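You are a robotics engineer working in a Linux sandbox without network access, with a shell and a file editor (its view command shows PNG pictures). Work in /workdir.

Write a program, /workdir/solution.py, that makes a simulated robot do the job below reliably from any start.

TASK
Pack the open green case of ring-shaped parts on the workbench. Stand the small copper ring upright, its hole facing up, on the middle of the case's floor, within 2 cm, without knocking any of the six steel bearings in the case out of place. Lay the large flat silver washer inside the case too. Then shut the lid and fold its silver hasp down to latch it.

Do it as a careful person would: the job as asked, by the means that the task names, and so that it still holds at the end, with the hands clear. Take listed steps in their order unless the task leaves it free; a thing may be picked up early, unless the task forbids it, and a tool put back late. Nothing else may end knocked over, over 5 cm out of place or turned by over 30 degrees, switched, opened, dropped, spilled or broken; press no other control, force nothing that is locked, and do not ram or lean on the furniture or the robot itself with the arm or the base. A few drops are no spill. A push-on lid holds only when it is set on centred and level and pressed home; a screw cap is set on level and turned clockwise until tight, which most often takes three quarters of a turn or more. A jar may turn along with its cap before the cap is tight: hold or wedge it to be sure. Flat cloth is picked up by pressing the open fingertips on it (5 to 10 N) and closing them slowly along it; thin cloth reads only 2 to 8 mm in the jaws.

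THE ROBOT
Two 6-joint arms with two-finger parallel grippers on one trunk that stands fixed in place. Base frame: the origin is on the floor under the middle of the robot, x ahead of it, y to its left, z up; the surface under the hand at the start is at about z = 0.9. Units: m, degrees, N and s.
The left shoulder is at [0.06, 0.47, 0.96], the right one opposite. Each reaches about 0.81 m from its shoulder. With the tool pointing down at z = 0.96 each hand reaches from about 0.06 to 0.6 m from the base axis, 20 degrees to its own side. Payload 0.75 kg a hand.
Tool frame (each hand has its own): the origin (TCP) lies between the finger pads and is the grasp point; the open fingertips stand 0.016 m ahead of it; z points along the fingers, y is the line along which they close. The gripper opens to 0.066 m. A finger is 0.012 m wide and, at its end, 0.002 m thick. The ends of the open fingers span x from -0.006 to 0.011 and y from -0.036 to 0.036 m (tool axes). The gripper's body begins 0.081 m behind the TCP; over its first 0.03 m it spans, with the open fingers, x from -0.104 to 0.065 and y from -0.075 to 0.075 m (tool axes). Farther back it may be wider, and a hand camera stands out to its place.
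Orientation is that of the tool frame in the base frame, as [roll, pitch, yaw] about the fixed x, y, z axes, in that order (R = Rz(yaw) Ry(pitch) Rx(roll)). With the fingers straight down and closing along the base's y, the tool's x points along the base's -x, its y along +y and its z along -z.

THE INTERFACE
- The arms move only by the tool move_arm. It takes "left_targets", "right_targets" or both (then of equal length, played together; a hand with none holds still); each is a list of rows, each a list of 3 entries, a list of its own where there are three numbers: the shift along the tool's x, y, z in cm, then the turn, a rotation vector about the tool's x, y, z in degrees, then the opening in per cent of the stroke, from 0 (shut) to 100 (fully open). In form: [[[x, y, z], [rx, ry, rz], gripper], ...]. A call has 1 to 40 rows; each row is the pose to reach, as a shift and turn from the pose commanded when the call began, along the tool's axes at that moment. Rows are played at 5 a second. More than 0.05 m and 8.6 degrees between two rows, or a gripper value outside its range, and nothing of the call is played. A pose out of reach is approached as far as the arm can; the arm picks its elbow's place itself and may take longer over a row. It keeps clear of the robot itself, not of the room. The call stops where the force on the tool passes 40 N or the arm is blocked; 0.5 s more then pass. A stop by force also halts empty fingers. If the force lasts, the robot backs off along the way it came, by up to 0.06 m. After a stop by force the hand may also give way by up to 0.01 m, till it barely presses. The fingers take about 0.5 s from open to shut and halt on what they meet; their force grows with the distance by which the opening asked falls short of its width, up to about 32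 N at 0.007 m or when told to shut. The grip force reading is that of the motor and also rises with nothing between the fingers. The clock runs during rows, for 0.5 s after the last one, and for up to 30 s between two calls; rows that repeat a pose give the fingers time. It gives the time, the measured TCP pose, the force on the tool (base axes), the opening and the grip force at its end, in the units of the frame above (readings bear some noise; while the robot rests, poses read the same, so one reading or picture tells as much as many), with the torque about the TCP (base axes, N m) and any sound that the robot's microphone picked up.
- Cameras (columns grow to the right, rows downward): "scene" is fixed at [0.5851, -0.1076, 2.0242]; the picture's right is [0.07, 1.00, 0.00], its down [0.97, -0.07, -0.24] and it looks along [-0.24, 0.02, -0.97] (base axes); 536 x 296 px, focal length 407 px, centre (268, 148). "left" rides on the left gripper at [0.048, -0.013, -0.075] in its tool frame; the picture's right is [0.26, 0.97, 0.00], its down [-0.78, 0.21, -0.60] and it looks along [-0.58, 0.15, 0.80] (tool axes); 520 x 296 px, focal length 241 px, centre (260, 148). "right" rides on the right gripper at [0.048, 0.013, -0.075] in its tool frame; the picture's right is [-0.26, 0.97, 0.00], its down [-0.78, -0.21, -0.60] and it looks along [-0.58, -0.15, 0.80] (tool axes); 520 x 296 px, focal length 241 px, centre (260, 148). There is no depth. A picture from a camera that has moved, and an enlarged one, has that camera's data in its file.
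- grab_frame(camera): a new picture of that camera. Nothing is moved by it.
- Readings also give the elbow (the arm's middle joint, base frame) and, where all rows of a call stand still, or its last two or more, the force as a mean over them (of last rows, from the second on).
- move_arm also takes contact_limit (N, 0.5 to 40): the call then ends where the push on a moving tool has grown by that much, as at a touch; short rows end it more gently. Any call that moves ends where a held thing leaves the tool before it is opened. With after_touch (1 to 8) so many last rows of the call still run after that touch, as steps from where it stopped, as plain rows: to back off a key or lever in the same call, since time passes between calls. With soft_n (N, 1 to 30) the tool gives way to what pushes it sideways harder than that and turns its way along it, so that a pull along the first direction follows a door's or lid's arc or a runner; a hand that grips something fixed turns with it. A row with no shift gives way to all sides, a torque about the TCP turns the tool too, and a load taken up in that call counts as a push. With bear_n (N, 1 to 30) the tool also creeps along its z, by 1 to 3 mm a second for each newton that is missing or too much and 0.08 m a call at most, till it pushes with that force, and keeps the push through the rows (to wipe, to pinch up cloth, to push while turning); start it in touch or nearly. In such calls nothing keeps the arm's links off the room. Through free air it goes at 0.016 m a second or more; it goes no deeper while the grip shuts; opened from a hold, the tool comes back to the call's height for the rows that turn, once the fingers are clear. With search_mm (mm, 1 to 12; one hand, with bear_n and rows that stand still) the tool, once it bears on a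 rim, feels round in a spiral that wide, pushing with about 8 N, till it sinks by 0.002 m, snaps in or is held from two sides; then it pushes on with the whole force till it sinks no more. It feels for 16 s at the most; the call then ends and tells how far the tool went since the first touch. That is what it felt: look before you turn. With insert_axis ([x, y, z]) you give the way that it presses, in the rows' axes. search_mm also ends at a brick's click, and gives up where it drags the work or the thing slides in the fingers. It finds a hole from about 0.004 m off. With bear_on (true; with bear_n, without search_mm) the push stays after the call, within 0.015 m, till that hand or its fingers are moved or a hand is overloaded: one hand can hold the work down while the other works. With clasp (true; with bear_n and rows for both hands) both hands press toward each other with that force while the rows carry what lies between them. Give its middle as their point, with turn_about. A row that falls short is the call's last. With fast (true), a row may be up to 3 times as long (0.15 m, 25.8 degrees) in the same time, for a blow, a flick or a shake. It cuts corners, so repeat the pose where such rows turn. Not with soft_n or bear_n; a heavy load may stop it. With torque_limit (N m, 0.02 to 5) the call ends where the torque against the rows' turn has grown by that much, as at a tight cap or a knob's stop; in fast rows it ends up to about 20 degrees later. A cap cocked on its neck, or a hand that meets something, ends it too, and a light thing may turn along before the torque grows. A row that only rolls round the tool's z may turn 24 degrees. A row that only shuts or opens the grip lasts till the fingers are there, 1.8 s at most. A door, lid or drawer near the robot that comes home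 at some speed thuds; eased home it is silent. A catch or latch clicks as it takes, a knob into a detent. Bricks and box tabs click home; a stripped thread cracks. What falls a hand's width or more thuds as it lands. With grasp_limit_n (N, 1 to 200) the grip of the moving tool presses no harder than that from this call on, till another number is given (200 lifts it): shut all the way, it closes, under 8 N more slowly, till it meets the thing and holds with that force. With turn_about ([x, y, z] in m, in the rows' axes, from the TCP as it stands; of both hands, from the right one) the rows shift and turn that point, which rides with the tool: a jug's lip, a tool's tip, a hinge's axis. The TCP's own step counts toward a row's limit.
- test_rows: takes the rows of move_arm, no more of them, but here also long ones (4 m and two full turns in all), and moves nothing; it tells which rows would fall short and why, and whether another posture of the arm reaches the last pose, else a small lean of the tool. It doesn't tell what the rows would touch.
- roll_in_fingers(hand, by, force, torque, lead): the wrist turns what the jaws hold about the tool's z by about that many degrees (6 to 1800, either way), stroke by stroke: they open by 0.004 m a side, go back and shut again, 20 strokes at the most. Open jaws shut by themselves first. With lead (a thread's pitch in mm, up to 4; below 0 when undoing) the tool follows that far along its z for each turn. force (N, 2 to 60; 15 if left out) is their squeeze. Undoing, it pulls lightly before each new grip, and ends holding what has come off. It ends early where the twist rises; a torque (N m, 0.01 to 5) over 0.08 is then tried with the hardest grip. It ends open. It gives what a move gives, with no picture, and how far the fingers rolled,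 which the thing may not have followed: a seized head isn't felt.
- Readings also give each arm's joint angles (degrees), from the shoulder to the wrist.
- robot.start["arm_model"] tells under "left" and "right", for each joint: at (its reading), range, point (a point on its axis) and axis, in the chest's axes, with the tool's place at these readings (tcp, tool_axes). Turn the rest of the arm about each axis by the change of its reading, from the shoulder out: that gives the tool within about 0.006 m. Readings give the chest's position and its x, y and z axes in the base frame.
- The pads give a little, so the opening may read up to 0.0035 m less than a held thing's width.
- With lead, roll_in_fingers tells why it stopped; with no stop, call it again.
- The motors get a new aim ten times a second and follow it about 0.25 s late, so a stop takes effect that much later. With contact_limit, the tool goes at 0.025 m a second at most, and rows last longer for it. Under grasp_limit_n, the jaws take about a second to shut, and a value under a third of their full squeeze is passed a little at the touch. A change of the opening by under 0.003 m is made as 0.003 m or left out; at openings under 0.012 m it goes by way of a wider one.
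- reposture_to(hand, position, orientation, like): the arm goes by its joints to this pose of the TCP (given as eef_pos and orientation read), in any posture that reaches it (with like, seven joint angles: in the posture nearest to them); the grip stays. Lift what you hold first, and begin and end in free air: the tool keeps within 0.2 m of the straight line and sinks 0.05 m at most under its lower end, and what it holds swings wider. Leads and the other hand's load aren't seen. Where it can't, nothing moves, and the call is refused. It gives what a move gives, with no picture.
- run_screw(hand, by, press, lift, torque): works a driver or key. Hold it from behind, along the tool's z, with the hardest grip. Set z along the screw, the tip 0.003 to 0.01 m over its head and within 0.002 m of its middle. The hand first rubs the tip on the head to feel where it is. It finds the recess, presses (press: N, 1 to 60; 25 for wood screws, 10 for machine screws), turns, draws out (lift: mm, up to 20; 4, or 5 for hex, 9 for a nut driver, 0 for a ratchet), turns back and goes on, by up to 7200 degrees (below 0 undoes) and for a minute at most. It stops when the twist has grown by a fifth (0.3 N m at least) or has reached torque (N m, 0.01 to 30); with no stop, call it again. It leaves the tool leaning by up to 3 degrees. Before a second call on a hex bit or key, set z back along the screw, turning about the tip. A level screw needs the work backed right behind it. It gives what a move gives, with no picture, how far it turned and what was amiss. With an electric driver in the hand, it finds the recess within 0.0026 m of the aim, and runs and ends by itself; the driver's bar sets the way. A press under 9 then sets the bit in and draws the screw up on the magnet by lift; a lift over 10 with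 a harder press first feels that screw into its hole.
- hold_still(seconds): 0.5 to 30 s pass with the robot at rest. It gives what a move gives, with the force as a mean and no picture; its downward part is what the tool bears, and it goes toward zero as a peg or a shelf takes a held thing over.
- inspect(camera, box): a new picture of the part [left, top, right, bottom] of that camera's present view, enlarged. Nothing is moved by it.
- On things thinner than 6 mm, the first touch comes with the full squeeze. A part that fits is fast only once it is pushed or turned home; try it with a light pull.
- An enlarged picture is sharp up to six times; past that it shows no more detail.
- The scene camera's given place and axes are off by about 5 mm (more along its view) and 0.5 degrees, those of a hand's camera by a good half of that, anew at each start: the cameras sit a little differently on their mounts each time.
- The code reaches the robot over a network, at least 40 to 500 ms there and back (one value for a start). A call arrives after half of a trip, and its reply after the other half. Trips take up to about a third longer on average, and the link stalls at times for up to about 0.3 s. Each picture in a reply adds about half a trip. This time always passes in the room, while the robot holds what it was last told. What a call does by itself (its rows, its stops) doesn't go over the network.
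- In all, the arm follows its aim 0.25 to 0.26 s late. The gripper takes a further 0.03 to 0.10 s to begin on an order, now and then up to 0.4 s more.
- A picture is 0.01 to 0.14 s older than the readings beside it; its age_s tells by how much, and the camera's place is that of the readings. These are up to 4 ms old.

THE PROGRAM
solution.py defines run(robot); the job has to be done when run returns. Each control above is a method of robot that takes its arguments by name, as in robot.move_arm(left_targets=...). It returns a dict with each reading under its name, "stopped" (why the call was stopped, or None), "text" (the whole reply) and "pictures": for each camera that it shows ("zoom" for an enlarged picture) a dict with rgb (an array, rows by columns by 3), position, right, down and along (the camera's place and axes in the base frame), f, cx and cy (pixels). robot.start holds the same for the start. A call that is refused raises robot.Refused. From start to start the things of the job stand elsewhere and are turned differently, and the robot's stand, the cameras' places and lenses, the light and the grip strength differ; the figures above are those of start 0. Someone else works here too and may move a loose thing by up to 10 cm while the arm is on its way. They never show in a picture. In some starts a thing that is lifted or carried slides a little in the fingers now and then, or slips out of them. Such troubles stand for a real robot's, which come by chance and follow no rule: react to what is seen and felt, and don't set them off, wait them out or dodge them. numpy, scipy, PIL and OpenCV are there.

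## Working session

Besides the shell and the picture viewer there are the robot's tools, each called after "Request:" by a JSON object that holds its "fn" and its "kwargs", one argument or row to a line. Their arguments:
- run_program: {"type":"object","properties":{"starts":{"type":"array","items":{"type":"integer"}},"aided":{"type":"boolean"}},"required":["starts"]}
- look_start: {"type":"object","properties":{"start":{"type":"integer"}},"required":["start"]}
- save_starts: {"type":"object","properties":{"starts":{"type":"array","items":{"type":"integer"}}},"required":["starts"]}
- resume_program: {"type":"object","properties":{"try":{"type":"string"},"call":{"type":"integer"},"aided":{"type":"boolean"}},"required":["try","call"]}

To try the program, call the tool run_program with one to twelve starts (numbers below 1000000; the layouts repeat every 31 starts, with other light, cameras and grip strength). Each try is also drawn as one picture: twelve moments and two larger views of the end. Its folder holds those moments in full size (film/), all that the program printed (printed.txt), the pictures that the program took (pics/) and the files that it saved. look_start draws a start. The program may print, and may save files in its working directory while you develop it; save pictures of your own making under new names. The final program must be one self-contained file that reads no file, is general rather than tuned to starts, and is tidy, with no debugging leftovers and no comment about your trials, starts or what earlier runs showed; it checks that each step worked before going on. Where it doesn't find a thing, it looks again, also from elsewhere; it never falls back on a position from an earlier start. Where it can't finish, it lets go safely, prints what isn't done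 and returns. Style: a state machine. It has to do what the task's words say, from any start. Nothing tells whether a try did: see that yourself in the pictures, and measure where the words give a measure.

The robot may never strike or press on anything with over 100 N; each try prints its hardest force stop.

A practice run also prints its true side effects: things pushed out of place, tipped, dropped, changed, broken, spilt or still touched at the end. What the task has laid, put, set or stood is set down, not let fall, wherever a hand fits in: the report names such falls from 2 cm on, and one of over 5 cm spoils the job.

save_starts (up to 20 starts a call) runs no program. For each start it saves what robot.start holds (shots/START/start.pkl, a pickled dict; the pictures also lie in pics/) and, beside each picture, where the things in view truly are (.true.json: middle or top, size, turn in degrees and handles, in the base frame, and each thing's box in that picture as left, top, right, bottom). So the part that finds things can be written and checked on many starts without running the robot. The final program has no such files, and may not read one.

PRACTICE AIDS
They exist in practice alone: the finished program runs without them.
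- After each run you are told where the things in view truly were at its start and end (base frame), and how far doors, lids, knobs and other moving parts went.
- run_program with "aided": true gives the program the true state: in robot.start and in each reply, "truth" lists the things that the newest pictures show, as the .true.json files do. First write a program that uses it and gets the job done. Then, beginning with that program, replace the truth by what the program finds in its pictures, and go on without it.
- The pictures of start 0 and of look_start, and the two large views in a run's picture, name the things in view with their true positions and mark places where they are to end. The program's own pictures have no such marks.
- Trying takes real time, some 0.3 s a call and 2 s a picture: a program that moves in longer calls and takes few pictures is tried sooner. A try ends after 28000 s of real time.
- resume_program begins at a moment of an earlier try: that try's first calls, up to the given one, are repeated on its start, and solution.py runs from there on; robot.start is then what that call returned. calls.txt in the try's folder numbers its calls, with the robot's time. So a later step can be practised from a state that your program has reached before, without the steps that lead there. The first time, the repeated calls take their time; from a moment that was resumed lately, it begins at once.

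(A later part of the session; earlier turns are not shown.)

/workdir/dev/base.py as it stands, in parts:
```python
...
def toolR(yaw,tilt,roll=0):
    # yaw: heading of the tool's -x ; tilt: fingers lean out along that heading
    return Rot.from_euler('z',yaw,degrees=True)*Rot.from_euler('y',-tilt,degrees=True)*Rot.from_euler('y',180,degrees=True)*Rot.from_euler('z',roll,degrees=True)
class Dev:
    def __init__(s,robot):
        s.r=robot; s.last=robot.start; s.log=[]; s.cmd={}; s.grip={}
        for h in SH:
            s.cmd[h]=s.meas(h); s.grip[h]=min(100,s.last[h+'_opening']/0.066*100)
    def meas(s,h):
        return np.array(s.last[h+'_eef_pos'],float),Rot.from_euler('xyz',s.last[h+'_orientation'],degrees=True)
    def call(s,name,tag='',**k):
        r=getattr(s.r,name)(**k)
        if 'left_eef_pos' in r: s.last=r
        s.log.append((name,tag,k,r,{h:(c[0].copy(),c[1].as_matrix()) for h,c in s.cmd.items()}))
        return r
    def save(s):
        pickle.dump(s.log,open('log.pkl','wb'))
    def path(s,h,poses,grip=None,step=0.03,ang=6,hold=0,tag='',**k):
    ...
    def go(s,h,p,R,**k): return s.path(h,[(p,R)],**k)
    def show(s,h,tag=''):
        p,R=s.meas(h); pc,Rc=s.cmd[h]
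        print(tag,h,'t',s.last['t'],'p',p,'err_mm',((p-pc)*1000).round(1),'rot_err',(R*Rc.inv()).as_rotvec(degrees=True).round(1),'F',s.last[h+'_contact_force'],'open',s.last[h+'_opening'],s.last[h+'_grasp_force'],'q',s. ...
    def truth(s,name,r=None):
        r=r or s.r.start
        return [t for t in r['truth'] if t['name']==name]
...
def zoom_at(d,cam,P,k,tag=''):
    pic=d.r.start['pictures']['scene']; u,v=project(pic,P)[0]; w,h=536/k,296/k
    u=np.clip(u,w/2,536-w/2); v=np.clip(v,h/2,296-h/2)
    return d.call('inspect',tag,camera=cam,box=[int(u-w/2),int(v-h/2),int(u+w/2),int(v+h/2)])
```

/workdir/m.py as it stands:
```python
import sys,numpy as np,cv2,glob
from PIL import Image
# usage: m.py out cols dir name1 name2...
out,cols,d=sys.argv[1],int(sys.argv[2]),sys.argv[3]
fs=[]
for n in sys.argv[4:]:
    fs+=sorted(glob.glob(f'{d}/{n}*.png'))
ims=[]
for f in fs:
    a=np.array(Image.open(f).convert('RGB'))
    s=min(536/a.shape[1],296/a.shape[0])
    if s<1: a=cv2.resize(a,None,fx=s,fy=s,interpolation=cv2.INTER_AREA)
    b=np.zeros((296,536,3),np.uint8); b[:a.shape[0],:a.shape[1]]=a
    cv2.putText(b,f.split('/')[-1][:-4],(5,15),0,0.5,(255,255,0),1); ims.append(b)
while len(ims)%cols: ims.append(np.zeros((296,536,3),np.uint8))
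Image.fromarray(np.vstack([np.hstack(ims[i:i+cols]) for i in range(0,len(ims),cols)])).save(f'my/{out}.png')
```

Request:
{"fn": "run_program", "kwargs": {
  "starts": [0,8],
  "aided": true
}}

```text
start 0: the program ran to its end; ended at 51 s after 47 calls; force stops 0; side effects: none; picture: runs/005_start0/film.png
truly, at the start (base frame, m): bearing case top [0.45, 0.05, 0.905], turned -90.0 degrees; ball bearing middle [0.41, 0.05, 0.908], turned -87.0 degrees; ball bearing middle [0.485, 0.05, 0.908], turned -95.0 degrees; fender washer middle [0.54, 0.244, 0.901], turned -72.0 degrees; bearing case lid middle [0.57, 0.049, 1.027], turned to 110.0 degrees (shut 0.0, open 110.0); bearing case hasp middle [0.606, 0.05, 1.125], turned to 80.0 degrees (shut 0.0, open 80.0); brass knob middle [0.4, -0.28, 0.913], turned 0.0 degrees; moisture meter switch middle [0.577, 0.421, 0.93], slid to -0.0 (shut 0.0, open 0.012); moisture meter middle [0.569, 0.468, 0.913], turned 100.0 degrees; cordless driver chuck middle [0.63, 0.276, 1.094], turned to -0.0 degrees (shut 0.0, open 360.0); started nail middle [0.62, -0.35, 0.975], slid to 0.0 (shut 0.0, open 0.025); walnut serving board middle [0.63, -0.56, 0.91], turned 90.0 degrees; bar clamp middle [0.6, 0.759, 0.912], turned 0.0 degrees; ball bearing middle [0.41, 0.13, 0.908], turned -93.0 degrees; shelf beam middle [0.62, -0.27, 0.93], turned 90.0 degrees
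truly, at the end (base frame, m): bearing case top [0.45, 0.05, 0.905], turned -90.0 degrees; ball bearing middle [0.41, 0.05, 0.908], turned -87.0 degrees; ball bearing middle [0.485, 0.05, 0.908], turned -95.0 degrees; fender washer middle [0.54, 0.244, 0.901], turned -72.0 degrees; bearing case lid middle [0.57, 0.049, 1.027], turned to 110.0 degrees (shut 0.0, open 110.0); bearing case hasp middle [0.606, 0.05, 1.125], turned to 80.0 degrees (shut 0.0, open 80.0); ball bearing middle [0.41, 0.13, 0.908], turned -93.0 degrees; ball bearing middle [0.485, 0.13, 0.908], turned -95.0 degrees; bearing case middle [0.45, 0.05, 0.924], turned -90.0 degrees; ball bearing middle [0.41, -0.03, 0.908], turned -95.0 degrees; ball bearing middle [0.485, -0.03, 0.908], turned -88.0 degrees; shelf beam middle [0.62, -0.27, 0.93], turned 90.0 degrees; brass knob middle [0.4, -0.28, 0.913], turned 0.0 degrees; cordless driver chuck middle [0.63, 0.276, 1.094], turned to -0.0 degrees (shut 0.0, open 360.0); cordless driver middle [0.72, 0.26, 1.035], turned 170.0 degrees; hammer middle [0.76, -0.29, 0.916], turned 90.0 degrees
truly, parts that move: bearing case lid turns from 0 (shut) to 110 (open) degrees: 110 at the start, 110 to 110 on the way, 110 at the end; bearing case hasp turns from 0 (shut) to 80 (open) degrees: 80 at the start, 80 to 80 on the way, 80 at the end; moisture meter switch slides from 0 (shut) to 12 (open) mm: -0 at the start, -0 to -0 on the way, -0 at the end; cordless driver chuck turns from 0 (shut) to 360 (open) degrees: -0 at the start, -0 to -0 on the way, -0 at the end; started nail slides from 0 (shut) to 25 (open) mm: 0 at the start, 0 to 0 on the way, 0 at the end; old nail slides from 0 (shut) to 25 (open) mm: 16 at the start, 16 to 16 on the way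, 16 at the end
 0.9382] err_mm [  0.3  -0.5 -11.8] rot_err [-1.6  1.2  0.1] F [15.2, 11.0, 0.4] open 0.066 0.1 q [37.5, 7.9, 0.0, 107.2, -2.3, 42.0, 3.6]
 right t 16.4 p [ 0.3213 -0.1044  0.9776] err_mm [ 1.3 -4.4 -2.4] rot_err [-1.  -0.3 -0.2] F [-11.4, -16.1, -6.8] open 0.066 0.1 q [54.8, 19.2, 0.0, 79.7, -0.8, 81.7, 0.1]
 right t 19.0 p [ 0.4204 -0.097   0.9837] err_mm [  0.4   3.  -16.3] rot_err [-2.   1.   0.2] F [14.5, 16.0, 3.1] open 0.066 0.2 q [46.4, 17.5, 0.0, 84.1, -1.4, 55.6, 1.7]
 right t 21.5 p [0.4405 0.038  0.9936] err_mm [ 0.5 -2.  -6.4] rot_err [-1.   0.1 -0.3] F [-18.7, -26.3, -9.1] open 0.066 0.1 q [53.6, 39.8, 0.0, 47.2, -1.6, 63.8, 2.1]
 right t 28.0 p [ 0.5291 -0.1992  1.121 ] err_mm [-0.9  0.8  1. ] rot_err [-0.3  0.1  0.2] F [-1.7, -2.5, 4.3] open 0.066 0.1 q [35.7, 3.5, 0.0, 113.0, -148.0, 30.2, 151.4]
 right t 30.2 p [ 0.5297 -0.2004  1.12  ] err_mm [-0.3 -0.4  0. ] rot_err [-61.5 -22.   -0.2] F [-1.5, -2.2, 2.5] open 0.066 0.1 q [35.7, 3.7, 0.0, 113.0, -147.3, 30.7, 175.8]
 right t 31.5 p [ 0.5286 -0.1991  1.117 ] err_mm [-1.4  0.9 -3. ] rot_err [110.3  39.9  -1.9] F [-11.5, -7.8, -3.6] open 0.066 0.1 q [36.3, 3.7, 0.0, 112.8, -143.8, 30.3, 175.3]
 right t 33.4 p [ 0.5276 -0.1971  1.1176] err_mm [-2.4  2.9 -2.4] rot_err [27.4 11.4 -2. ] F [-10.6, -6.5, -1.3] open 0.0 23.7 q [37.0, 3.7, 0.0, 112.3, -140.7, 30.1, 175.0]
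 left t 36.2 p [0.3581 0.3522 1.0806] err_mm [-1.9  2.2  0.6] rot_err [0.3 0.1 0.2] F [-9.6, 4.4, -3.9] open 0.066 0.0 q [21.7, -7.1, 0.0, 94.2, -0.2, 93.2, 1.8]
 left t 38.6 p [0.3615 0.3512 0.9748] err_mm [1.5 1.2 4.8] rot_err [ 0.  -0.5  0. ] F [1.5, -0.6, 6.9] open 0.066 0.1 q [21.7, -4.5, 0.0, 111.8, -0.2, 72.3, 1.7]
 left t 40.6 p [0.362  0.3503 0.944 ] err_mm [2.  0.3 4. ] rot_err [ 0.1 -0.4 -0.1] F [1.8, -0.4, 6.8] open 0.066 0.1 q [21.8, -2.3, 0.0, 115.5, -0.2, 66.3, 1.7]
 left t 43.1 p [0.4008 0.3015 0.9431] err_mm [ 0.8  1.5 -6.9] rot_err [0.7 1.  0. ] F [11.8, -5.1, 0.2] open 0.066 0.0 q [28.2, -4.8, 0.0, 122.2, -5.6, 39.2, 11.7]
 left t 45.3 p [0.4768 0.2806 0.95  ] err_mm [-3.2  0.6  0. ] rot_err [ 0.2  0.  -0.3] F [-13.3, 6.3, -4.0] open 0.066 0.1 q [25.4, 7.6, 0.0, 105.7, -3.5, 42.1, 7.1]
 left t 47.7 p [0.4021 0.2995 0.9951] err_mm [ 2.1 -0.5 -4.9] rot_err [0.6 0.6 0. ] F [13.2, -5.4, 1.5] open 0.066 0.1 q [28.1, -6.0, 0.0, 111.5, -3.7, 55.5, 9.5]
 left t 50.7 p [0.4402 0.1026 0.9982] err_mm [ 0.2  2.6 -1.8] rot_err [ 0.7 -0.3  0.4] F [-12.9, 12.7, -6.5] open 0.066 0.1 q [44.2, 21.0, 0.0, 75.3, -0.6, 64.1, -0.4]

start 8: the program ran to its end; ended at 49 s after 47 calls; force stops 0; side effects: none; picture: runs/005_start8/film.png
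truly, at the start (base frame, m): copper ferrule middle [0.387, -0.206, 0.908], turned -23.0 degrees; bearing case top [0.45, 0.05, 0.905], turned -90.0 degrees; ball bearing middle [0.41, 0.05, 0.908], turned -87.0 degrees; ball bearing middle [0.485, 0.05, 0.908], turned -95.0 degrees; fender washer middle [0.351, 0.29, 0.901], turned 83.0 degrees; bearing case lid middle [0.57, 0.049, 1.027], turned to 110.0 degrees (shut 0.0, open 110.0); bearing case hasp middle [0.606, 0.05, 1.125], turned to 80.0 degrees (shut 0.0, open 80.0); brass knob middle [0.4, -0.28, 0.913], turned 0.0 degrees; moisture meter switch middle [0.577, 0.421, 0.93], slid to -0.0 (shut 0.0, open 0.012); moisture meter middle [0.569, 0.468, 0.913], turned 100.0 degrees; started nail middle [0.62, -0.35, 0.975], slid to 0.0 (shut 0.0, open 0.025); cordless driver chuck middle [0.63, 0.276, 1.094], turned to -0.0 degrees (shut 0.0, open 360.0); walnut serving board middle [0.63, -0.56, 0.91], turned 90.0 degrees; bar clamp middle [0.6, 0.759, 0.912], turned 0.0 degrees; ball bearing middle [0.41, 0.13, 0.908], turned -93.0 degrees; shelf beam middle [0.62, -0.27, 0.93], turned 90.0 degrees
truly, at the end (base frame, m): copper ferrule middle [0.387, -0.206, 0.908], turned -23.0 degrees; bearing case top [0.45, 0.05, 0.905], turned -90.0 degrees; ball bearing middle [0.41, 0.05, 0.908], turned -87.0 degrees; ball bearing middle [0.485, 0.05, 0.908], turned -95.0 degrees; fender washer middle [0.351, 0.29, 0.901], turned 83.0 degrees; bearing case lid middle [0.57, 0.049, 1.027], turned to 110.0 degrees (shut 0.0, open 110.0); bearing case hasp middle [0.606, 0.05, 1.125], turned to 80.0 degrees (shut 0.0, open 80.0); bearing case middle [0.45, 0.05, 0.924], turned -90.0 degrees; ball bearing middle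 [0.485, 0.13, 0.908], turned -95.0 degrees; ball bearing middle [0.41, -0.03, 0.908], turned -95.0 degrees; ball bearing middle [0.485, -0.03, 0.908], turned -88.0 degrees; shelf beam middle [0.62, -0.27, 0.93], turned 90.0 degrees; cordless driver chuck middle [0.63, 0.276, 1.094], turned to -0.0 degrees (shut 0.0, open 360.0); hammer middle [0.76, -0.29, 0.916], turned 90.0 degrees; cordless driver middle [0.72, 0.26, 1.035], turned 170.0 degrees; battery pack middle [0.72, 0.26, 0.924], turned 170.0 degrees
truly, parts that move: bearing case lid turns from 0 (shut) to 110 (open) degrees: 110 at the start, 110 to 110 on the way, 110 at the end; bearing case hasp turns from 0 (shut) to 80 (open) degrees: 80 at the start, 80 to 80 on the way, 80 at the end; moisture meter switch slides from 0 (shut) to 12 (open) mm: -0 at the start, -0 to -0 on the way, -0 at the end; started nail slides from 0 (shut) to 25 (open) mm: 0 at the start, 0 to 0 on the way, 0 at the end; cordless driver chuck turns from 0 (shut) to 360 (open) degrees: -0 at the start, -0 to -0 on the way, -0 at the end; old nail slides from 0 (shut) to 25 (open) mm: 16 at the start, 16 to 16 on the way, 16 at the end
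[  0.2   0.  -12.7] rot_err [-1.7  1.1  0.4] F [15.1, 11.7, -0.9] open 0.0659 0.2 q [37.5, 8.0, 0.0, 107.3, -2.3, 41.7, 3.4]
 right t 15.7 p [ 0.3219 -0.1028  0.9774] err_mm [ 1.9 -2.8 -2.6] rot_err [-0.8 -0.6 -0.2] F [-10.6, -15.3, -6.2] open 0.0659 0.1 q [54.9, 19.4, 0.0, 79.4, -0.9, 81.5, 0.2]
 right t 18.2 p [ 0.4199 -0.0975  0.9812] err_mm [ -0.1   2.5 -18.8] rot_err [-2.3  1.2  0.3] F [13.2, 15.5, 2.2] open 0.0659 0.0 q [46.4, 17.7, 0.0, 84.2, -1.3, 55.6, 1.4]
 right t 20.8 p [0.4404 0.0391 0.9953] err_mm [ 0.4 -0.9 -4.7] rot_err [-1.  -0.1 -0.1] F [-18.9, -24.4, -8.4] open 0.0659 0.0 q [53.7, 40.1, 0.0, 46.4, -1.6, 64.3, 1.9]
 right t 27.1 p [ 0.5276 -0.1983  1.1247] err_mm [-2.4  1.7  4.7] rot_err [-0.3  0.   0.4] F [-0.8, 0.7, 6.9] open 0.0659 0.0 q [35.8, 3.1, 0.0, 112.8, -147.7, 29.7, 151.0]
 right t 29.5 p [ 0.5285 -0.1998  1.1207] err_mm [-1.5  0.2  0.7] rot_err [-60.2 -20.8  -0.1] F [-9.9, -7.4, -0.3] open 0.0659 0.1 q [36.1, 3.4, 0.0, 112.8, -145.0, 30.1, 175.3]
 right t 30.8 p [ 0.527  -0.1983  1.1194] err_mm [-3.   1.7 -0.6] rot_err [111.8  40.2  -2.1] F [-9.0, -7.6, -0.3] open 0.0659 0.1 q [36.7, 3.4, 0.0, 112.7, -142.5, 30.1, 175.5]
 right t 32.1 p [ 0.5272 -0.1974  1.1206] err_mm [-2.8  2.6  0.6] rot_err [29.2 12.  -2.3] F [-11.3, -7.9, -4.3] open 0.0 25.5 q [37.2, 3.4, 0.0, 112.0, -138.9, 29.9, 175.0]
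 left t 34.8 p [0.3595 0.3521 1.0813] err_mm [-0.5  2.1  1.3] rot_err [0.5 0.3 0.4] F [-12.0, 4.8, -5.3] open 0.0659 0.0 q [21.7, -6.7, 0.0, 93.7, -0.4, 93.6, 2.0]
 left t 37.1 p [0.361  0.3509 0.9729] err_mm [1.  0.9 2.9] rot_err [ 0.3 -0.2  0.2] F [-1.2, 0.7, 4.8] open 0.0659 0.0 q [21.8, -4.2, 0.0, 111.9, -0.4, 72.3, 2.0]
 left t 39.1 p [0.3611 0.3512 0.9426] err_mm [1.1 1.2 2.6] rot_err [ 0.3 -0.2  0.1] F [-1.6, 1.2, 4.3] open 0.0659 0.0 q [21.8, -2.1, 0.0, 115.6, -0.4, 66.5, 2.0]
 left t 41.6 p [0.3997 0.3013 0.9423] err_mm [-0.3  1.3 -7.7] rot_err [0.9 1.4 0.3] F [12.3, -6.0, 0.4] open 0.0659 0.0 q [28.3, -4.7, 0.0, 122.1, -5.7, 39.7, 12.1]
 left t 43.7 p [0.4769 0.2807 0.9514] err_mm [-3.1  0.7  1.4] rot_err [ 0.2  0.1 -0. ] F [-11.4, 3.9, -1.9] open 0.0659 0.0 q [25.5, 7.5, 0.0, 105.4, -3.6, 42.5, 7.5]
 left t 46.1 p [0.4029 0.3001 0.9934] err_mm [ 2.9  0.1 -6.6] rot_err [0.8 0.6 0.2] F [13.0, -6.2, -0.6] open 0.0659 0.0 q [28.1, -5.7, 0.0, 111.6, -3.9, 55.3, 9.8]
 left t 48.9 p [0.4424 0.1026 0.9978] err_mm [ 2.4  2.6 -2.2] rot_err [ 0.7 -0.1  0.4] F [-10.2, 11.7, -3.6] open 0.0659 0.1 q [44.0, 21.4, 0.0, 74.6, -0.3, 64.5, -0.7]
```

```bash
cd /workdir; ls runs/005_start8/pics | grep png | tr '\n' ' '; python3 m.py a 3 runs/005_start8/pics 012 014 016 018 020 022 024 027 029 033 035 037 039 041 047
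```

```text
000_left.png 000_right.png 000_scene.png 001_zoom.png 002_zoom.png 003_zoom.png 004_zoom.png 005_zoom.png 006_zoom.png 007_zoom.png 008_zoom.png 009_zoom.png 010_zoom.png 013_right.png 015_right.png 017_right.png 020_right.png 022_right.png 025_right.png 027_right.png 031_zoom.png 034_zoom.png 036_zoom.png 038_zoom.png 041_left.png 043_left.png 045_left.png 048_left.png 050_left.png 052_left.png 055_left.png 
```

View /workdir/my/a.png

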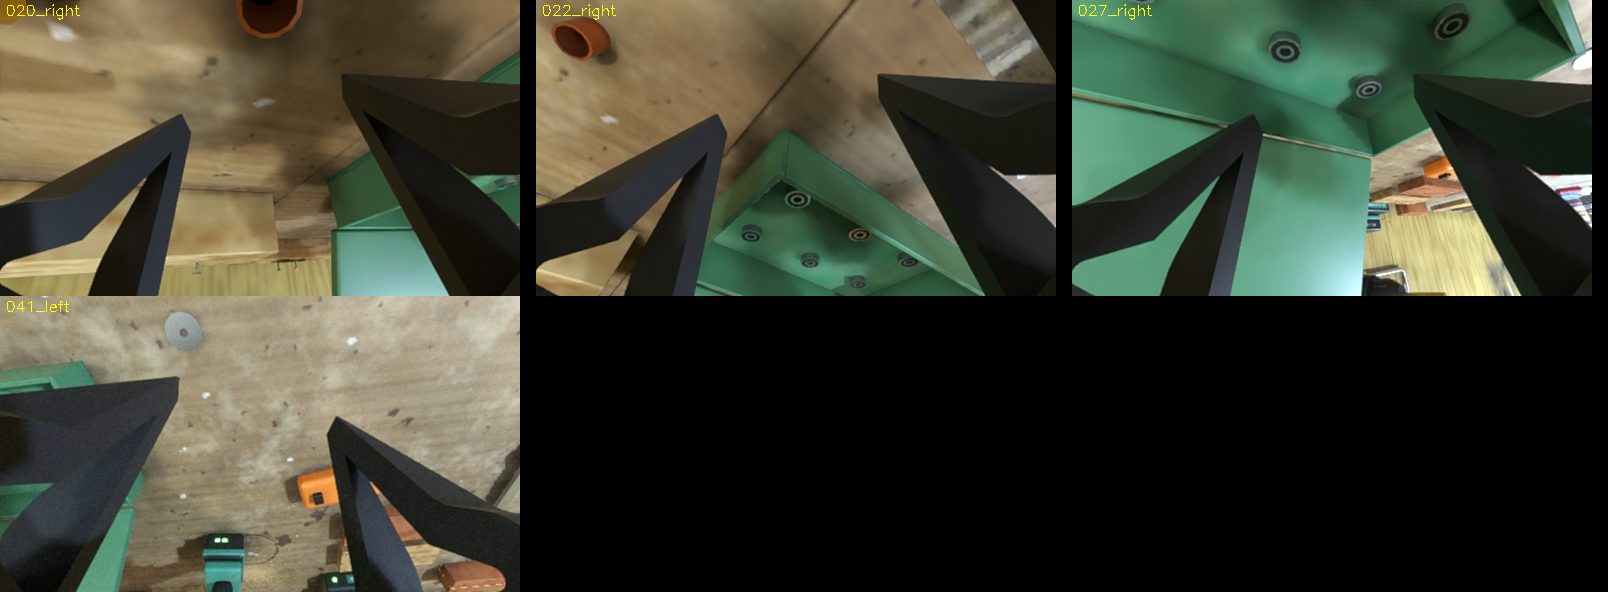

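```bash
cd /workdir; python3 m.py a 2 runs/005_start8/pics 031 034 036 038; grep -n "" runs/005_start8/calls.txt | sed -n 10,16p
```

```text
10:10 3.4 s inspect
11:11 6.1 s move_arm
12:12 6.3 s grab_frame
13:13 8.6 s move_arm
14:14 8.8 s grab_frame
15:15 10.5 s move_arm
16:16 10.7 s grab_frame
```

View /workdir/my/a.png

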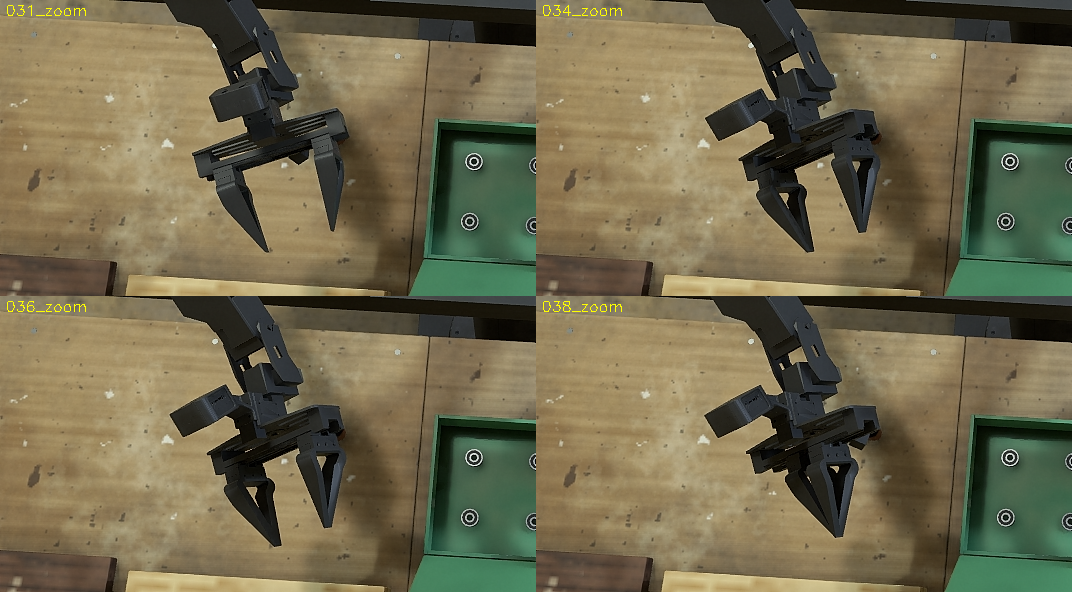

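```bash
cd /workdir; cat > dev/reg.py <<'E'
import numpy as np, cv2
from scipy.spatial.transform import Rotation as Rot
from scipy.optimize import least_squares
TABLE_Z=0.9
class Cam:
    def __init__(s,pos,R,f,cx,cy,rgb=None):
        s.pos,s.R,s.f,s.cx,s.cy,s.rgb=np.array(pos,float),np.array(R,float),f,cx,cy,rgb
    @staticmethod
    def of(p):
        R=Rot.from_matrix(np.stack([p['right'],p['down'],p['along']],1)).as_matrix()
        return Cam(p['position'],R,p['f'],p['cx'],p['cy'],p['rgb'])
    def moved(s,pos,R): return Cam(pos,R,s.f,s.cx,s.cy,s.rgb)
    def pixels(s,P):
        q=(np.asarray(P,float)-s.pos)@s.R; z=np.maximum(q[...,2],1e-3)
        return np.stack([s.cx-0.5+s.f*q[...,0]/z,s.cy-0.5+s.f*q[...,1]/z],-1)
    def rays(s,uv):
        uv=np.asarray(uv,float)
        return np.stack([(uv[...,0]-s.cx+0.5)/s.f,(uv[...,1]-s.cy+0.5)/s.f,np.ones(uv.shape[:-1])],-1)@s.R.T
    def on_plane(s,uv,z):
        d=s.rays(uv); return s.pos+d*((z-s.pos[2])/d[...,2])[...,None]
RES=0.001; X0,Y0,NX,NY=0.2,-0.6,500,1300
def grid(x0,y0,nx,ny,z,res=RES):
    X,Y=np.meshgrid(x0+np.arange(nx)*res,y0+np.arange(ny)*res,indexing='ij')
    return np.stack([X,Y,np.full_like(X,z)],-1)
def sample(cam,img,P):
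    uv=cam.pixels(P).astype(np.float32); h,w=img.shape[:2]
    ok=(uv[...,0]>=1)&(uv[...,0]<=w-2)&(uv[...,1]>=1)&(uv[...,1]<=h-2)
    return cv2.remap(img,uv[...,0],uv[...,1],cv2.INTER_LINEAR),ok
def texture(rgb,ok):
    g=np.log(rgb.astype(np.float32).mean(2)+8); m=ok.astype(np.float32)
    b=lambda s: cv2.GaussianBlur(g*m,(0,0),s)/np.maximum(cv2.GaussianBlur(m,(0,0),s),1e-3)
    return np.clip(b(1.0)-b(5),-0.15,0.15)*m
def greenish(rgb):
    r,g,b=[rgb[...,i].astype(np.float32) for i in range(3)]
    return (g>1.12*r+2)&(g>b)
def build_map(cams):
    G=grid(X0,Y0,NX,NY,TABLE_Z); rgb=np.zeros((NX,NY,3),np.uint8); ok=np.zeros((NX,NY),bool)
    for c in cams:
        a,m=sample(c,c.rgb,G); m&=~ok; rgb[m]=a[m]; ok|=m
    ok&=~cv2.dilate(greenish(rgb).astype(np.uint8),np.ones((7,7))).astype(bool)
    return rgb,ok,texture(rgb,ok)
def finger_mask(cam,p,R,opening):
    m=np.zeros(cam.rgb.shape[:2],np.uint8)
    for sg in (-1,1):
        pts=[(x,sg*(opening/2+y),z) for z,xs,ys in ((0.018,(-0.007,0.008),(-0.002,0.005)),(-0.045,(-0.012,0.033),(-0.002,0.028))) for x in xs for y in ys]
        uv=cam.pixels(p+R.apply(pts))
        cv2.fillConvexPoly(m,cv2.convexHull(np.clip(uv,-3000,3000).astype(np.int32)),1)
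    return cv2.dilate(m,np.ones((11,11)))>0
def match(cam,free,mp,reach,half=12,stride=8):
    rgbm,okm,tex=mp
    c=cam.pos[:2]+cam.R[:2,2]*0.05
    i0=int(np.clip((c[0]-X0)/RES-220,0,NX-1)); i1=int(np.clip((c[0]-X0)/RES+220,0,NX)); j0=int(np.clip((c[1]-Y0)/RES-220,0,NY-1)); j1=int(np.clip((c[1]-Y0)/RES+220,0,NY))
    G=grid(X0+i0*RES,Y0+j0*RES,i1-i0,j1-j0,TABLE_Z)
    a,ok=sample(cam,cv2.GaussianBlur(cam.rgb,(0,0),0.6),G); fr,_=sample(cam,free.astype(np.float32),G)
    d=G-cam.pos; rng=np.linalg.norm(d,axis=-1)
    ok&=(fr>0.99)&(-d[...,2]/rng>0.45)
    t=texture(a,ok)
    cover=cv2.boxFilter(ok.astype(np.float32),-1,(2*half+1,)*2,borderType=cv2.BORDER_CONSTANT)
    out=[]
    for i in range(half,i1-i0-half,stride):
        for j in range(half,j1-j0-half,stride):
            if cover[i,j]<0.85: continue
            I,J=i+i0,j+j0; a0,b0=max(0,I-half-reach),max(0,J-half-reach)
            win=tex[a0:I+half+reach+1,b0:J+half+reach+1]
            s=cv2.matchTemplate(win,t[i-half:i+half+1,j-half:j+half+1],cv2.TM_CCOEFF_NORMED)
            u,v=np.unravel_index(np.argmax(s),s.shape)
            if s[u,v]<0.6 or not(0<u<s.shape[0]-1 and 0<v<s.shape[1]-1): continue
            n=s[u-1:u+2,v-1:v+2].astype(float)
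            H=-np.array([[n[0,1]+n[2,1]-2*n[1,1],(n[0,0]+n[2,2]-n[0,2]-n[2,0])/4],[0,n[1,0]+n[1,2]-2*n[1,1]]]); H[1,0]=H[0,1]
            if np.linalg.eigvalsh(H)[0]<0.012: continue
            du,dv=np.linalg.solve(H,[(n[2,1]-n[0,1])/2,(n[1,2]-n[1,0])/2])
            out.append((*cam.pixels(G[i,j]),X0+(a0+u+du+half)*RES,Y0+(b0+v+dv+half)*RES,s[u,v]))
    return np.array(out).reshape(-1,5)
def refit(cam,cam0,tip,M,scale,sp=0.012,sr=0.08):
    def make(x):
        R=Rot.from_rotvec(x[3:]).as_matrix()
        return cam0.moved(tip+x[:3]+R@(cam0.pos-tip),R@cam0.R)
    R=cam.R@cam0.R.T; x=np.r_[cam.pos-tip-R@(cam0.pos-tip),Rot.from_matrix(R).as_rotvec()]
    err=lambda x:(make(x).on_plane(M[:,:2],TABLE_Z)[:,:2]-M[:,2:4])
    for sc in scale:
        for _ in range(3):
            e=err(x); w=1/(1+(e**2).sum(1)/sc**2)/sc*0.5
            J=np.stack([((err(x+1e-5*k)-e)/1e-5*w[:,None]).ravel() for k in np.eye(6)],1)
            P=np.diag(1/np.r_[[sp]*3,[sr]*3]**2); A=J.T@J+P
            x=x-np.linalg.solve(A,J.T@(e*w[:,None]).ravel()+P@x)
    e=np.linalg.norm(err(x),axis=1)
    return make(x),x,e,np.sqrt(np.diag(np.linalg.inv(A)))
def register(cam0,p,R,opening,mp,guess=None,verbose=False):
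    free=~finger_mask(cam0,p,R,opening)&~cv2.dilate(greenish(cam0.rgb).astype(np.uint8),np.ones((7,7))).astype(bool)
    cam=guess or cam0
    M=match(cam,free,mp,35)
    if len(M)<8: return None
    d=M[:,2:4]-cam.on_plane(M[:,:2],TABLE_Z)[:,:2]
    votes=(np.linalg.norm(d[:,None]-d[None],axis=2)<0.005).sum(1)
    cam=cam.moved(cam.pos+np.r_[d[np.argmax(votes)],0],cam.R)
    cam,x,e,sd=refit(cam,cam0,p,M,(0.005,0.003,0.0015))
    for reach in (8,4):
        M=match(cam,free,mp,reach)
        if len(M)<8: return None
        cam,x,e,sd=refit(cam,cam0,p,M,(0.0015,0.0007))
    return cam,x,e,sd,M
E
cat > t_reg.py <<'E'
import sys,pickle,time; sys.path.insert(0,'dev')
from reg import *
np.set_printoptions(precision=1,suppress=True,linewidth=170)
from PIL import Image
for run in sys.argv[1:]:
    log=pickle.load(open(run+'/log.pkl','rb'))
    mp=build_map([Cam.of(r['pictures']['zoom']) for n,tag,k,r,c in log if tag=='map'])
    Image.fromarray(np.vstack([mp[0],np.repeat(np.clip(mp[2]*1200+128,0,255).astype(np.uint8)[...,None],3,2)])).save('my/map.png')
    for n,tag,k,r,c in log:
        if 'left_eef_pos' in r: last=r
        if tag=='reg':
            h=k['camera']; cam=Cam.of(r['pictures'][h]); p=np.array(last[h+'_eef_pos']); R=Rot.from_euler('xyz',last[h+'_orientation'],degrees=True)
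            t=time.time(); o=register(cam,p,R,last[h+'_opening'],mp)
            if o is None: print(h,p,'fail'); continue
            c2,x,e,sd,M=o
            print(h,(p*1000).round(),'d',x[:3]*1000,'rot',np.degrees(x[3:]),'tool',np.degrees(R.inv().apply(x[3:])),'n',len(e),(e<0.001).sum(),'med %.2f'%(np.median(e)*1000),'sd',sd[:3]*1000,np.degrees(sd[3:]),'%.2fs'%(time.time()-t))
E
python3 t_reg.py runs/005_start0 runs/005_start8
```

```text
right [ 377. -302. 1079.] d [ 6.2 14.2 -1. ] rot [-1.3 -2.7 -1.8] tool [ 2.3 -2.   1.8] n 667 597 med 0.32 sd [0.4 0.4 0.3] [0.1 0.1 0. ] 0.52s
right [ 401. -202.  998.] d [ 6.  15.9 -0.8] rot [-0.7 -3.  -1.4] tool [ 2.3 -2.   1.4] n 441 411 med 0.33 sd [0.3 0.3 0.3] [0.1 0.2 0.1] 0.38s
right [ 403. -200.  963.] d [ 5.9 16.  -0.8] rot [-0.7 -2.9 -1.1] tool [ 2.2 -2.   1.1] n 299 264 med 0.37 sd [0.2 0.3 0.4] [0.1 0.2 0.1] 0.30s
right [ 420. -200.  938.] d [ 3.2 17.9  2.4] rot [ 0.1 -2.4 -0.5] tool [ 1.4 -2.  -0. ] n 124 108 med 0.32 sd [0.4 0.4 0.5] [0.2 0.3 0.3] 0.16s
right [ 321. -104.  978.] d [ 5.8 18.3 -0.2] rot [ 0.4 -3.  -1.2] tool [ 2.2 -2.1  1.3] n 182 168 med 0.27 sd [0.5 0.6 0.6] [0.4 0.4 0.1] 0.18s
right [420. -97. 984.] d [ 4.1 17.9  2.9] rot [ 0.4 -2.2 -1. ] tool [ 1.6 -1.8  0.4] n 128 118 med 0.24 sd [0.8 1.  1.4] [0.4 0.4 0.3] 0.16s
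right [0.4 0.  1. ] fail
left [ 358.  352. 1081.] d [11.1 11.1 -1.1] rot [-1.8  2.1  0.2] tool [ 2.4  1.4 -0.2] n 760 739 med 0.28 sd [0.3 0.3 0.2] [0.1 0.1 0. ] 0.52s
left [362. 351. 975.] d [10.1 11.9 -1.3] rot [-1.8  2.   1. ] tool [ 2.3  1.3 -1. ] n 450 440 med 0.26 sd [0.2 0.3 0.3] [0.1 0.1 0.1] 0.35s
left [362. 350. 944.] d [10.3 12.2 -1.6] rot [-1.7  2.   1.2] tool [ 2.3  1.3 -1.2] n 317 302 med 0.27 sd [0.2 0.2 0.3] [0.1 0.1 0.1] 0.26s
left [401. 302. 943.] d [11.6 15.  -2.3] rot [-1.3  2.2  1.5] tool [ 1.2  1.6 -2.2] n 121 117 med 0.26 sd [0.4 0.5 0.5] [0.2 0.3 0.3] 0.16s
left [477. 281. 950.] d [12.4 14.8 -1.8] rot [-1.6  2.2  1.4] tool [ 1.4  1.5 -2.2] n 129 119 med 0.24 sd [0.4 0.4 0.6] [0.2 0.3 0.2] 0.18s
left [402. 300. 995.] d [11.4 13.6 -2.1] rot [-1.5  2.2  1. ] tool [ 1.7  1.6 -1.7] n 380 363 med 0.24 sd [0.2 0.3 0.3] [0.1 0.1 0.1] 0.33s
left [440. 103. 998.] d [ 8.9  5.1 -0.6] rot [0.9 2.7 2. ] tool [ 0.6  2.6 -2.3] n 17 12 med 0.39 sd [3.8 7.1 9.8] [2.7 1.7 1.1] 0.08s
right [ 376. -302. 1079.] d [-7.  -0.8  1.3] rot [-0.5 -1.1 -0.9] tool [ 0.9 -0.8  0.9] n 742 698 med 0.23 sd [0.3 0.3 0.2] [0.1 0.1 0. ] 0.51s
right [ 398. -204.  998.] d [-7.   1.3  0.4] rot [-0.2 -1.2 -0.7] tool [ 0.9 -0.8  0.7] n 446 421 med 0.23 sd [0.2 0.3 0.3] [0.1 0.1 0.1] 0.36s
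right [ 400. -201.  963.] d [-7.   1.2  0.1] rot [-0.2 -1.1 -0.6] tool [ 0.8 -0.8  0.6] n 313 289 med 0.30 sd [0.2 0.3 0.3] [0.1 0.2 0.1] 0.30s
right [ 420. -200.  937.] d [-7.6  2.2  1. ] rot [ 0.1 -1.1 -0.7] tool [ 0.8 -0.9  0.4] n 126 112 med 0.32 sd [0.4 0.4 0.5] [0.2 0.3 0.3] 0.14s
right [ 322. -103.  977.] d [-8.6  3.3  0.1] rot [ 0.  -1.2 -0.6] tool [ 0.9 -0.7  0.7] n 179 169 med 0.23 sd [0.5 0.7 0.5] [0.4 0.4 0.1] 0.17s
right [420. -98. 981.] d [-8.4  2.8  3. ] rot [ 0.5 -0.7 -0.5] tool [ 0.3 -0.8  0.4] n 127 124 med 0.23 sd [0.8 0.9 1.3] [0.4 0.4 0.3] 0.15s
right [0.4 0.  1. ] fail
left [ 360.  352. 1081.] d [-8.9 11.1  3.1] rot [ 1.4  0.6 -1.4] tool [-1.2  1.1  1.4] n 782 731 med 0.23 sd [0.3 0.3 0.2] [0.1 0.1 0. ] 0.49s
left [361. 351. 973.] d [-9.3 10.1  2. ] rot [ 1.4  0.7 -2. ] tool [-1.   1.1  2. ] n 518 488 med 0.23 sd [0.2 0.2 0.3] [0.1 0.1 0.1] 0.34s
left [361. 351. 943.] d [-9.3  9.5  1.5] rot [ 1.3  0.7 -2.1] tool [-1.   1.1  2.2] n 339 326 med 0.24 sd [0.2 0.2 0.3] [0.1 0.1 0.1] 0.26s
left [400. 301. 942.] d [-8.5  7.4 -0.8] rot [ 1.6  0.4 -2. ] tool [-0.4  0.9  2.3] n 166 150 med 0.35 sd [0.3 0.3 0.4] [0.2 0.2 0.2] 0.16s
left [477. 281. 951.] d [-8.   6.9 -1. ] rot [ 1.7  0.5 -1.9] tool [-0.5  1.   2.3] n 191 184 med 0.27 sd [0.3 0.3 0.4] [0.2 0.2 0.2] 0.18s
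left [403. 300. 993.] d [-8.1  9.1  0. ] rot [ 1.6  0.4 -1.8] tool [-0.7  0.9  2.2] n 482 467 med 0.21 sd [0.2 0.3 0.3] [0.1 0.1 0.1] 0.33s
left [442. 103. 998.] d [-6.6  8.6  0.1] rot [ 1.4 -0.4 -1.7] tool [-0.6  0.7  2.1] n 34 33 med 0.30 sd [2.6 4.4 7.5] [1.7 1.3 0.7] 0.07s
```

View /workdir/my/map.png

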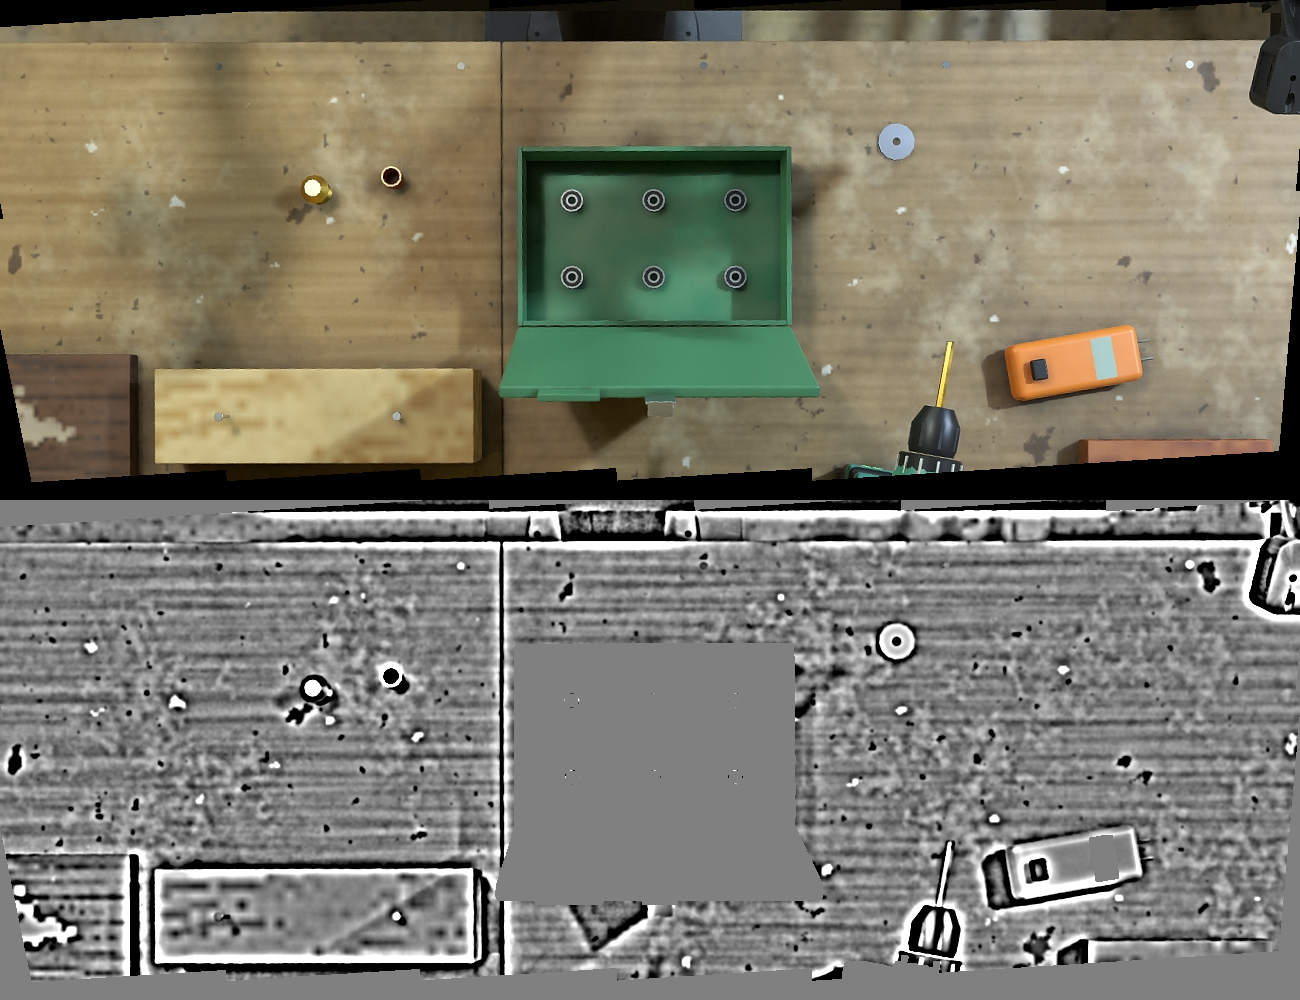

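```bash
cd /workdir; cat > dev/e3.py <<'E'
def run(robot):
    d=Dev(robot)
    y0=d.truth('bearing case')[0]['top'][1]
    def state(tag):
        r=d.call('grab_frame',tag,camera='scene')
        print('   ',[(t['name'][-4:],t.get('now',t.get('top',t.get('centre')))) for t in r['truth'] if 'case' in t['name']], [l for l in d.last['text'].split('\n') if 'sound' in l or 'heard' in l])
    for g in (100,60,30,0):
        p,R=d.cmd['right']; d.go('right',p,R,grip=g,hold=3)
        d.call('inspect','tips',camera='right',box=[160,45,380,170])
    def lidpt(a,u,n,y):
        a=np.radians(a); return np.array([0.535-u*np.cos(a)+n*np.sin(a),y0+y,0.948+u*np.sin(a)+n*np.cos(a)])
    def tip(P,R): return (P-R.apply([0,0,0.016]),R)
    R=toolR(62,60)
    d.go('right',[0.45,-0.25,1.12],toolR(55,45))
    d.path('right',[tip(lidpt(110,0.15,0.05,-0.17),R),tip(lidpt(110,0.15,0.05,-0.10),R)],hold=2); d.show('right'); state('a')
    for a in (105,100,90,80,65,50,35,20,10,3,-3):
        R=toolR(62,np.interp(a,[20,90],[35,60]))
        d.go('right',*tip(lidpt(a,0.15,np.interp(a,[20,90],[0.015,0.03]),-0.10),R),step=0.01,hold=2); d.show('right',a); state('a')
    d.go('right',[0.36,y0-0.15,1.05],toolR(50,20),hold=2); state('b')
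    zoom_at(d,'scene',[0.38,y0,0.95],4)
    d.save()
E
cat dev/base.py dev/e3.py > solution.py
```

```text
(no output)
```

Request:
{"fn": "run_program", "kwargs": {
  "starts": [0],
  "aided": true
}}

```text
start 0: the program ran to its end; ended at 43 s after 36 calls; force stops 0; side effects: none; picture: runs/006_start0/film.png
truly, at the start (base frame, m): bearing case top [0.45, 0.05, 0.905], turned -90.0 degrees; ball bearing middle [0.41, 0.05, 0.908], turned -87.0 degrees; ball bearing middle [0.485, 0.05, 0.908], turned -95.0 degrees; fender washer middle [0.54, 0.244, 0.901], turned -72.0 degrees; bearing case lid middle [0.57, 0.049, 1.027], turned to 110.0 degrees (shut 0.0, open 110.0); bearing case hasp middle [0.606, 0.05, 1.125], turned to 80.0 degrees (shut 0.0, open 80.0); brass knob middle [0.4, -0.28, 0.913], turned 0.0 degrees; moisture meter switch middle [0.577, 0.421, 0.93], slid to -0.0 (shut 0.0, open 0.012); moisture meter middle [0.569, 0.468, 0.913], turned 100.0 degrees; cordless driver chuck middle [0.63, 0.276, 1.094], turned to -0.0 degrees (shut 0.0, open 360.0); started nail middle [0.62, -0.35, 0.975], slid to 0.0 (shut 0.0, open 0.025); walnut serving board middle [0.63, -0.56, 0.91], turned 90.0 degrees; bar clamp middle [0.6, 0.759, 0.912], turned 0.0 degrees; ball bearing middle [0.41, 0.13, 0.908], turned -93.0 degrees; shelf beam middle [0.62, -0.27, 0.93], turned 90.0 degrees
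truly, at the end (base frame, m): copper ferrule middle [0.487, -0.223, 0.908], turned -145.0 degrees; fender washer middle [0.54, 0.244, 0.901], turned -72.0 degrees; bearing case lid middle [0.439, 0.061, 0.954], turned to -0.0 degrees (shut 0.0, open 110.0); bearing case hasp middle [0.334, 0.056, 0.955], turned to 79.4 degrees (shut 0.0, open 80.0); bearing case middle [0.44, 0.062, 0.924], turned -87.0 degrees; brass knob middle [0.4, -0.28, 0.913], turned 0.0 degrees; old nail middle [0.62, -0.19, 0.959], slid to 0.016 (shut 0.0, open 0.025); shelf beam middle [0.62, -0.27, 0.93], turned 90.0 degrees; moisture meter switch middle [0.577, 0.421, 0.93], slid to -0.0 (shut 0.0, open 0.012); moisture meter middle [0.569, 0.468, 0.913], turned 100.0 degrees; cordless driver chuck middle [0.63, 0.276, 1.094], turned to -0.0 degrees (shut 0.0, open 360.0); bar clamp middle [0.6, 0.759, 0.912], turned 0.0 degrees
truly, parts that move: bearing case lid turns from 0 (shut) to 110 (open) degrees: 110 at the start, -0 to 110 on the way, -0 at the end; bearing case hasp turns from 0 (shut) to 80 (open) degrees: 80 at the start, 79.4 to 80 on the way, 79.4 at the end; moisture meter switch slides from 0 (shut) to 12 (open) mm: -0 at the start, -0 to -0 on the way, -0 at the end; cordless driver chuck turns from 0 (shut) to 360 (open) degrees: -0 at the start, -0 to -0 on the way, -0 at the end; started nail slides from 0 (shut) to 25 (open) mm: 0 at the start, 0 to 0 on the way, 0 at the end; old nail slides from 0 (shut) to 25 (open) mm: 16 at the start, 16 to 16 on the way, 16 at the end
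9.4, 45.6, -47.8]
    [('case', [0.448, 0.063, 0.905]), (' lid', 96.5), ('hasp', 80.0), ('case', [0.448, 0.063, 0.924])] []
90 right t 21.5 p [ 0.5677 -0.0647  1.0768] err_mm [  9.2  -2.5 -29.2] rot_err [-1.9  2.2 -0.6] F [26.4, 13.1, 4.3] open 0.0 25.0 q [30.9, 29.5, 0.0, 61.8, 39.8, 42.9, -48.3]
    [('case', [0.447, 0.064, 0.905]), (' lid', 86.9), ('hasp', 80.0), ('case', [0.447, 0.064, 0.924])] []
80 right t 23.7 p [ 0.5379 -0.0628  1.0827] err_mm [  7.8  -1.  -26.7] rot_err [-1.8  1.4 -0.6] F [11.0, 4.3, -2.9] open 0.0 24.7 q [33.4, 24.9, 0.0, 66.5, 34.0, 43.3, -43.2]
    [('case', [0.447, 0.068, 0.905]), (' lid', 76.2), ('hasp', 80.0), ('case', [0.447, 0.068, 0.924])] []
65 right t 26.2 p [ 0.4954 -0.0611  1.0803] err_mm [  7.3  -0.1 -24.1] rot_err [-2.   1.4 -0.3] F [13.5, 8.4, -0.7] open 0.0 24.6 q [37.1, 19.9, 0.0, 72.0, 26.4, 45.4, -35.9]
    [(' lid', 61.0), ('hasp', 80.0), ('case', [0.446, 0.071, 0.924])] []
50 right t 28.8 p [ 0.4547 -0.0586  1.0681] err_mm [  5.1   1.5 -19.8] rot_err [-1.7  0.9  0.1] F [13.2, 11.0, 1.3] open 0.0 24.7 q [41.3, 16.0, 0.0, 77.8, 19.9, 46.2, -29.5]
    [(' lid', 44.2), ('hasp', 80.0), ('case', [0.445, 0.071, 0.924])] []
35 right t 31.4 p [ 0.4218 -0.0566  1.0431] err_mm [  4.1   2.5 -18. ] rot_err [-1.8  0.7  0. ] F [15.1, 14.3, 3.3] open 0.0 25.1 q [45.1, 14.2, 0.0, 82.8, 14.1, 46.7, -23.4]
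    [(' lid', -0.0), ('hasp', 79.4), ('case', [0.445, 0.071, 0.924])] ['heard: click']
20 right t 34.0 p [ 0.3972 -0.057   1.0138] err_mm [  2.3   1.1 -12.7] rot_err [-1.4  0.6 -0.2] F [11.2, 12.6, 3.0] open 0.0 25.2 q [48.0, 14.1, 0.0, 86.7, 10.2, 46.9, -18.7]
    [(' lid', -0.0), ('hasp', 79.4), ('case', [0.445, 0.071, 0.924])] []
10 right t 36.2 p [ 0.3882 -0.0589  0.9869] err_mm [  2.6  -0.8 -15. ] rot_err [-1.8  0.7 -0.2] F [12.6, 13.8, 2.3] open 0.0 25.1 q [48.8, 14.0, 0.0, 91.9, 10.3, 42.1, -18.8]
    [(' lid', -0.0), ('hasp', 79.4), ('case', [0.445, 0.071, 0.924])] []
3 right t 38.1 p [ 0.3851 -0.0589  0.9768] err_mm [ 3.4 -0.8 -7.1] rot_err [-1.   0.2 -0.5] F [11.6, 11.6, 7.0] open 0.0 24.8 q [49.1, 13.9, 0.0, 94.5, 10.7, 38.7, -18.9]
    [(' lid', -0.0), ('hasp', 79.4), ('case', [0.445, 0.071, 0.924])] []
-3 right t 40.1 p [ 0.3853 -0.0591  0.9765] err_mm [ 5.2 -1.   8.3] rot_err [ 0.2 -1.1 -0.4] F [8.2, 6.3, 14.4] open 0.0 24.7 q [49.1, 13.2, 0.0, 96.3, 11.2, 35.9, -19.7]
    [(' lid', -0.0), ('hasp', 79.4), ('case', [0.445, 0.071, 0.924])] []
    [(' lid', -0.0), ('hasp', 79.4), ('case', [0.44, 0.062, 0.924])] []
```

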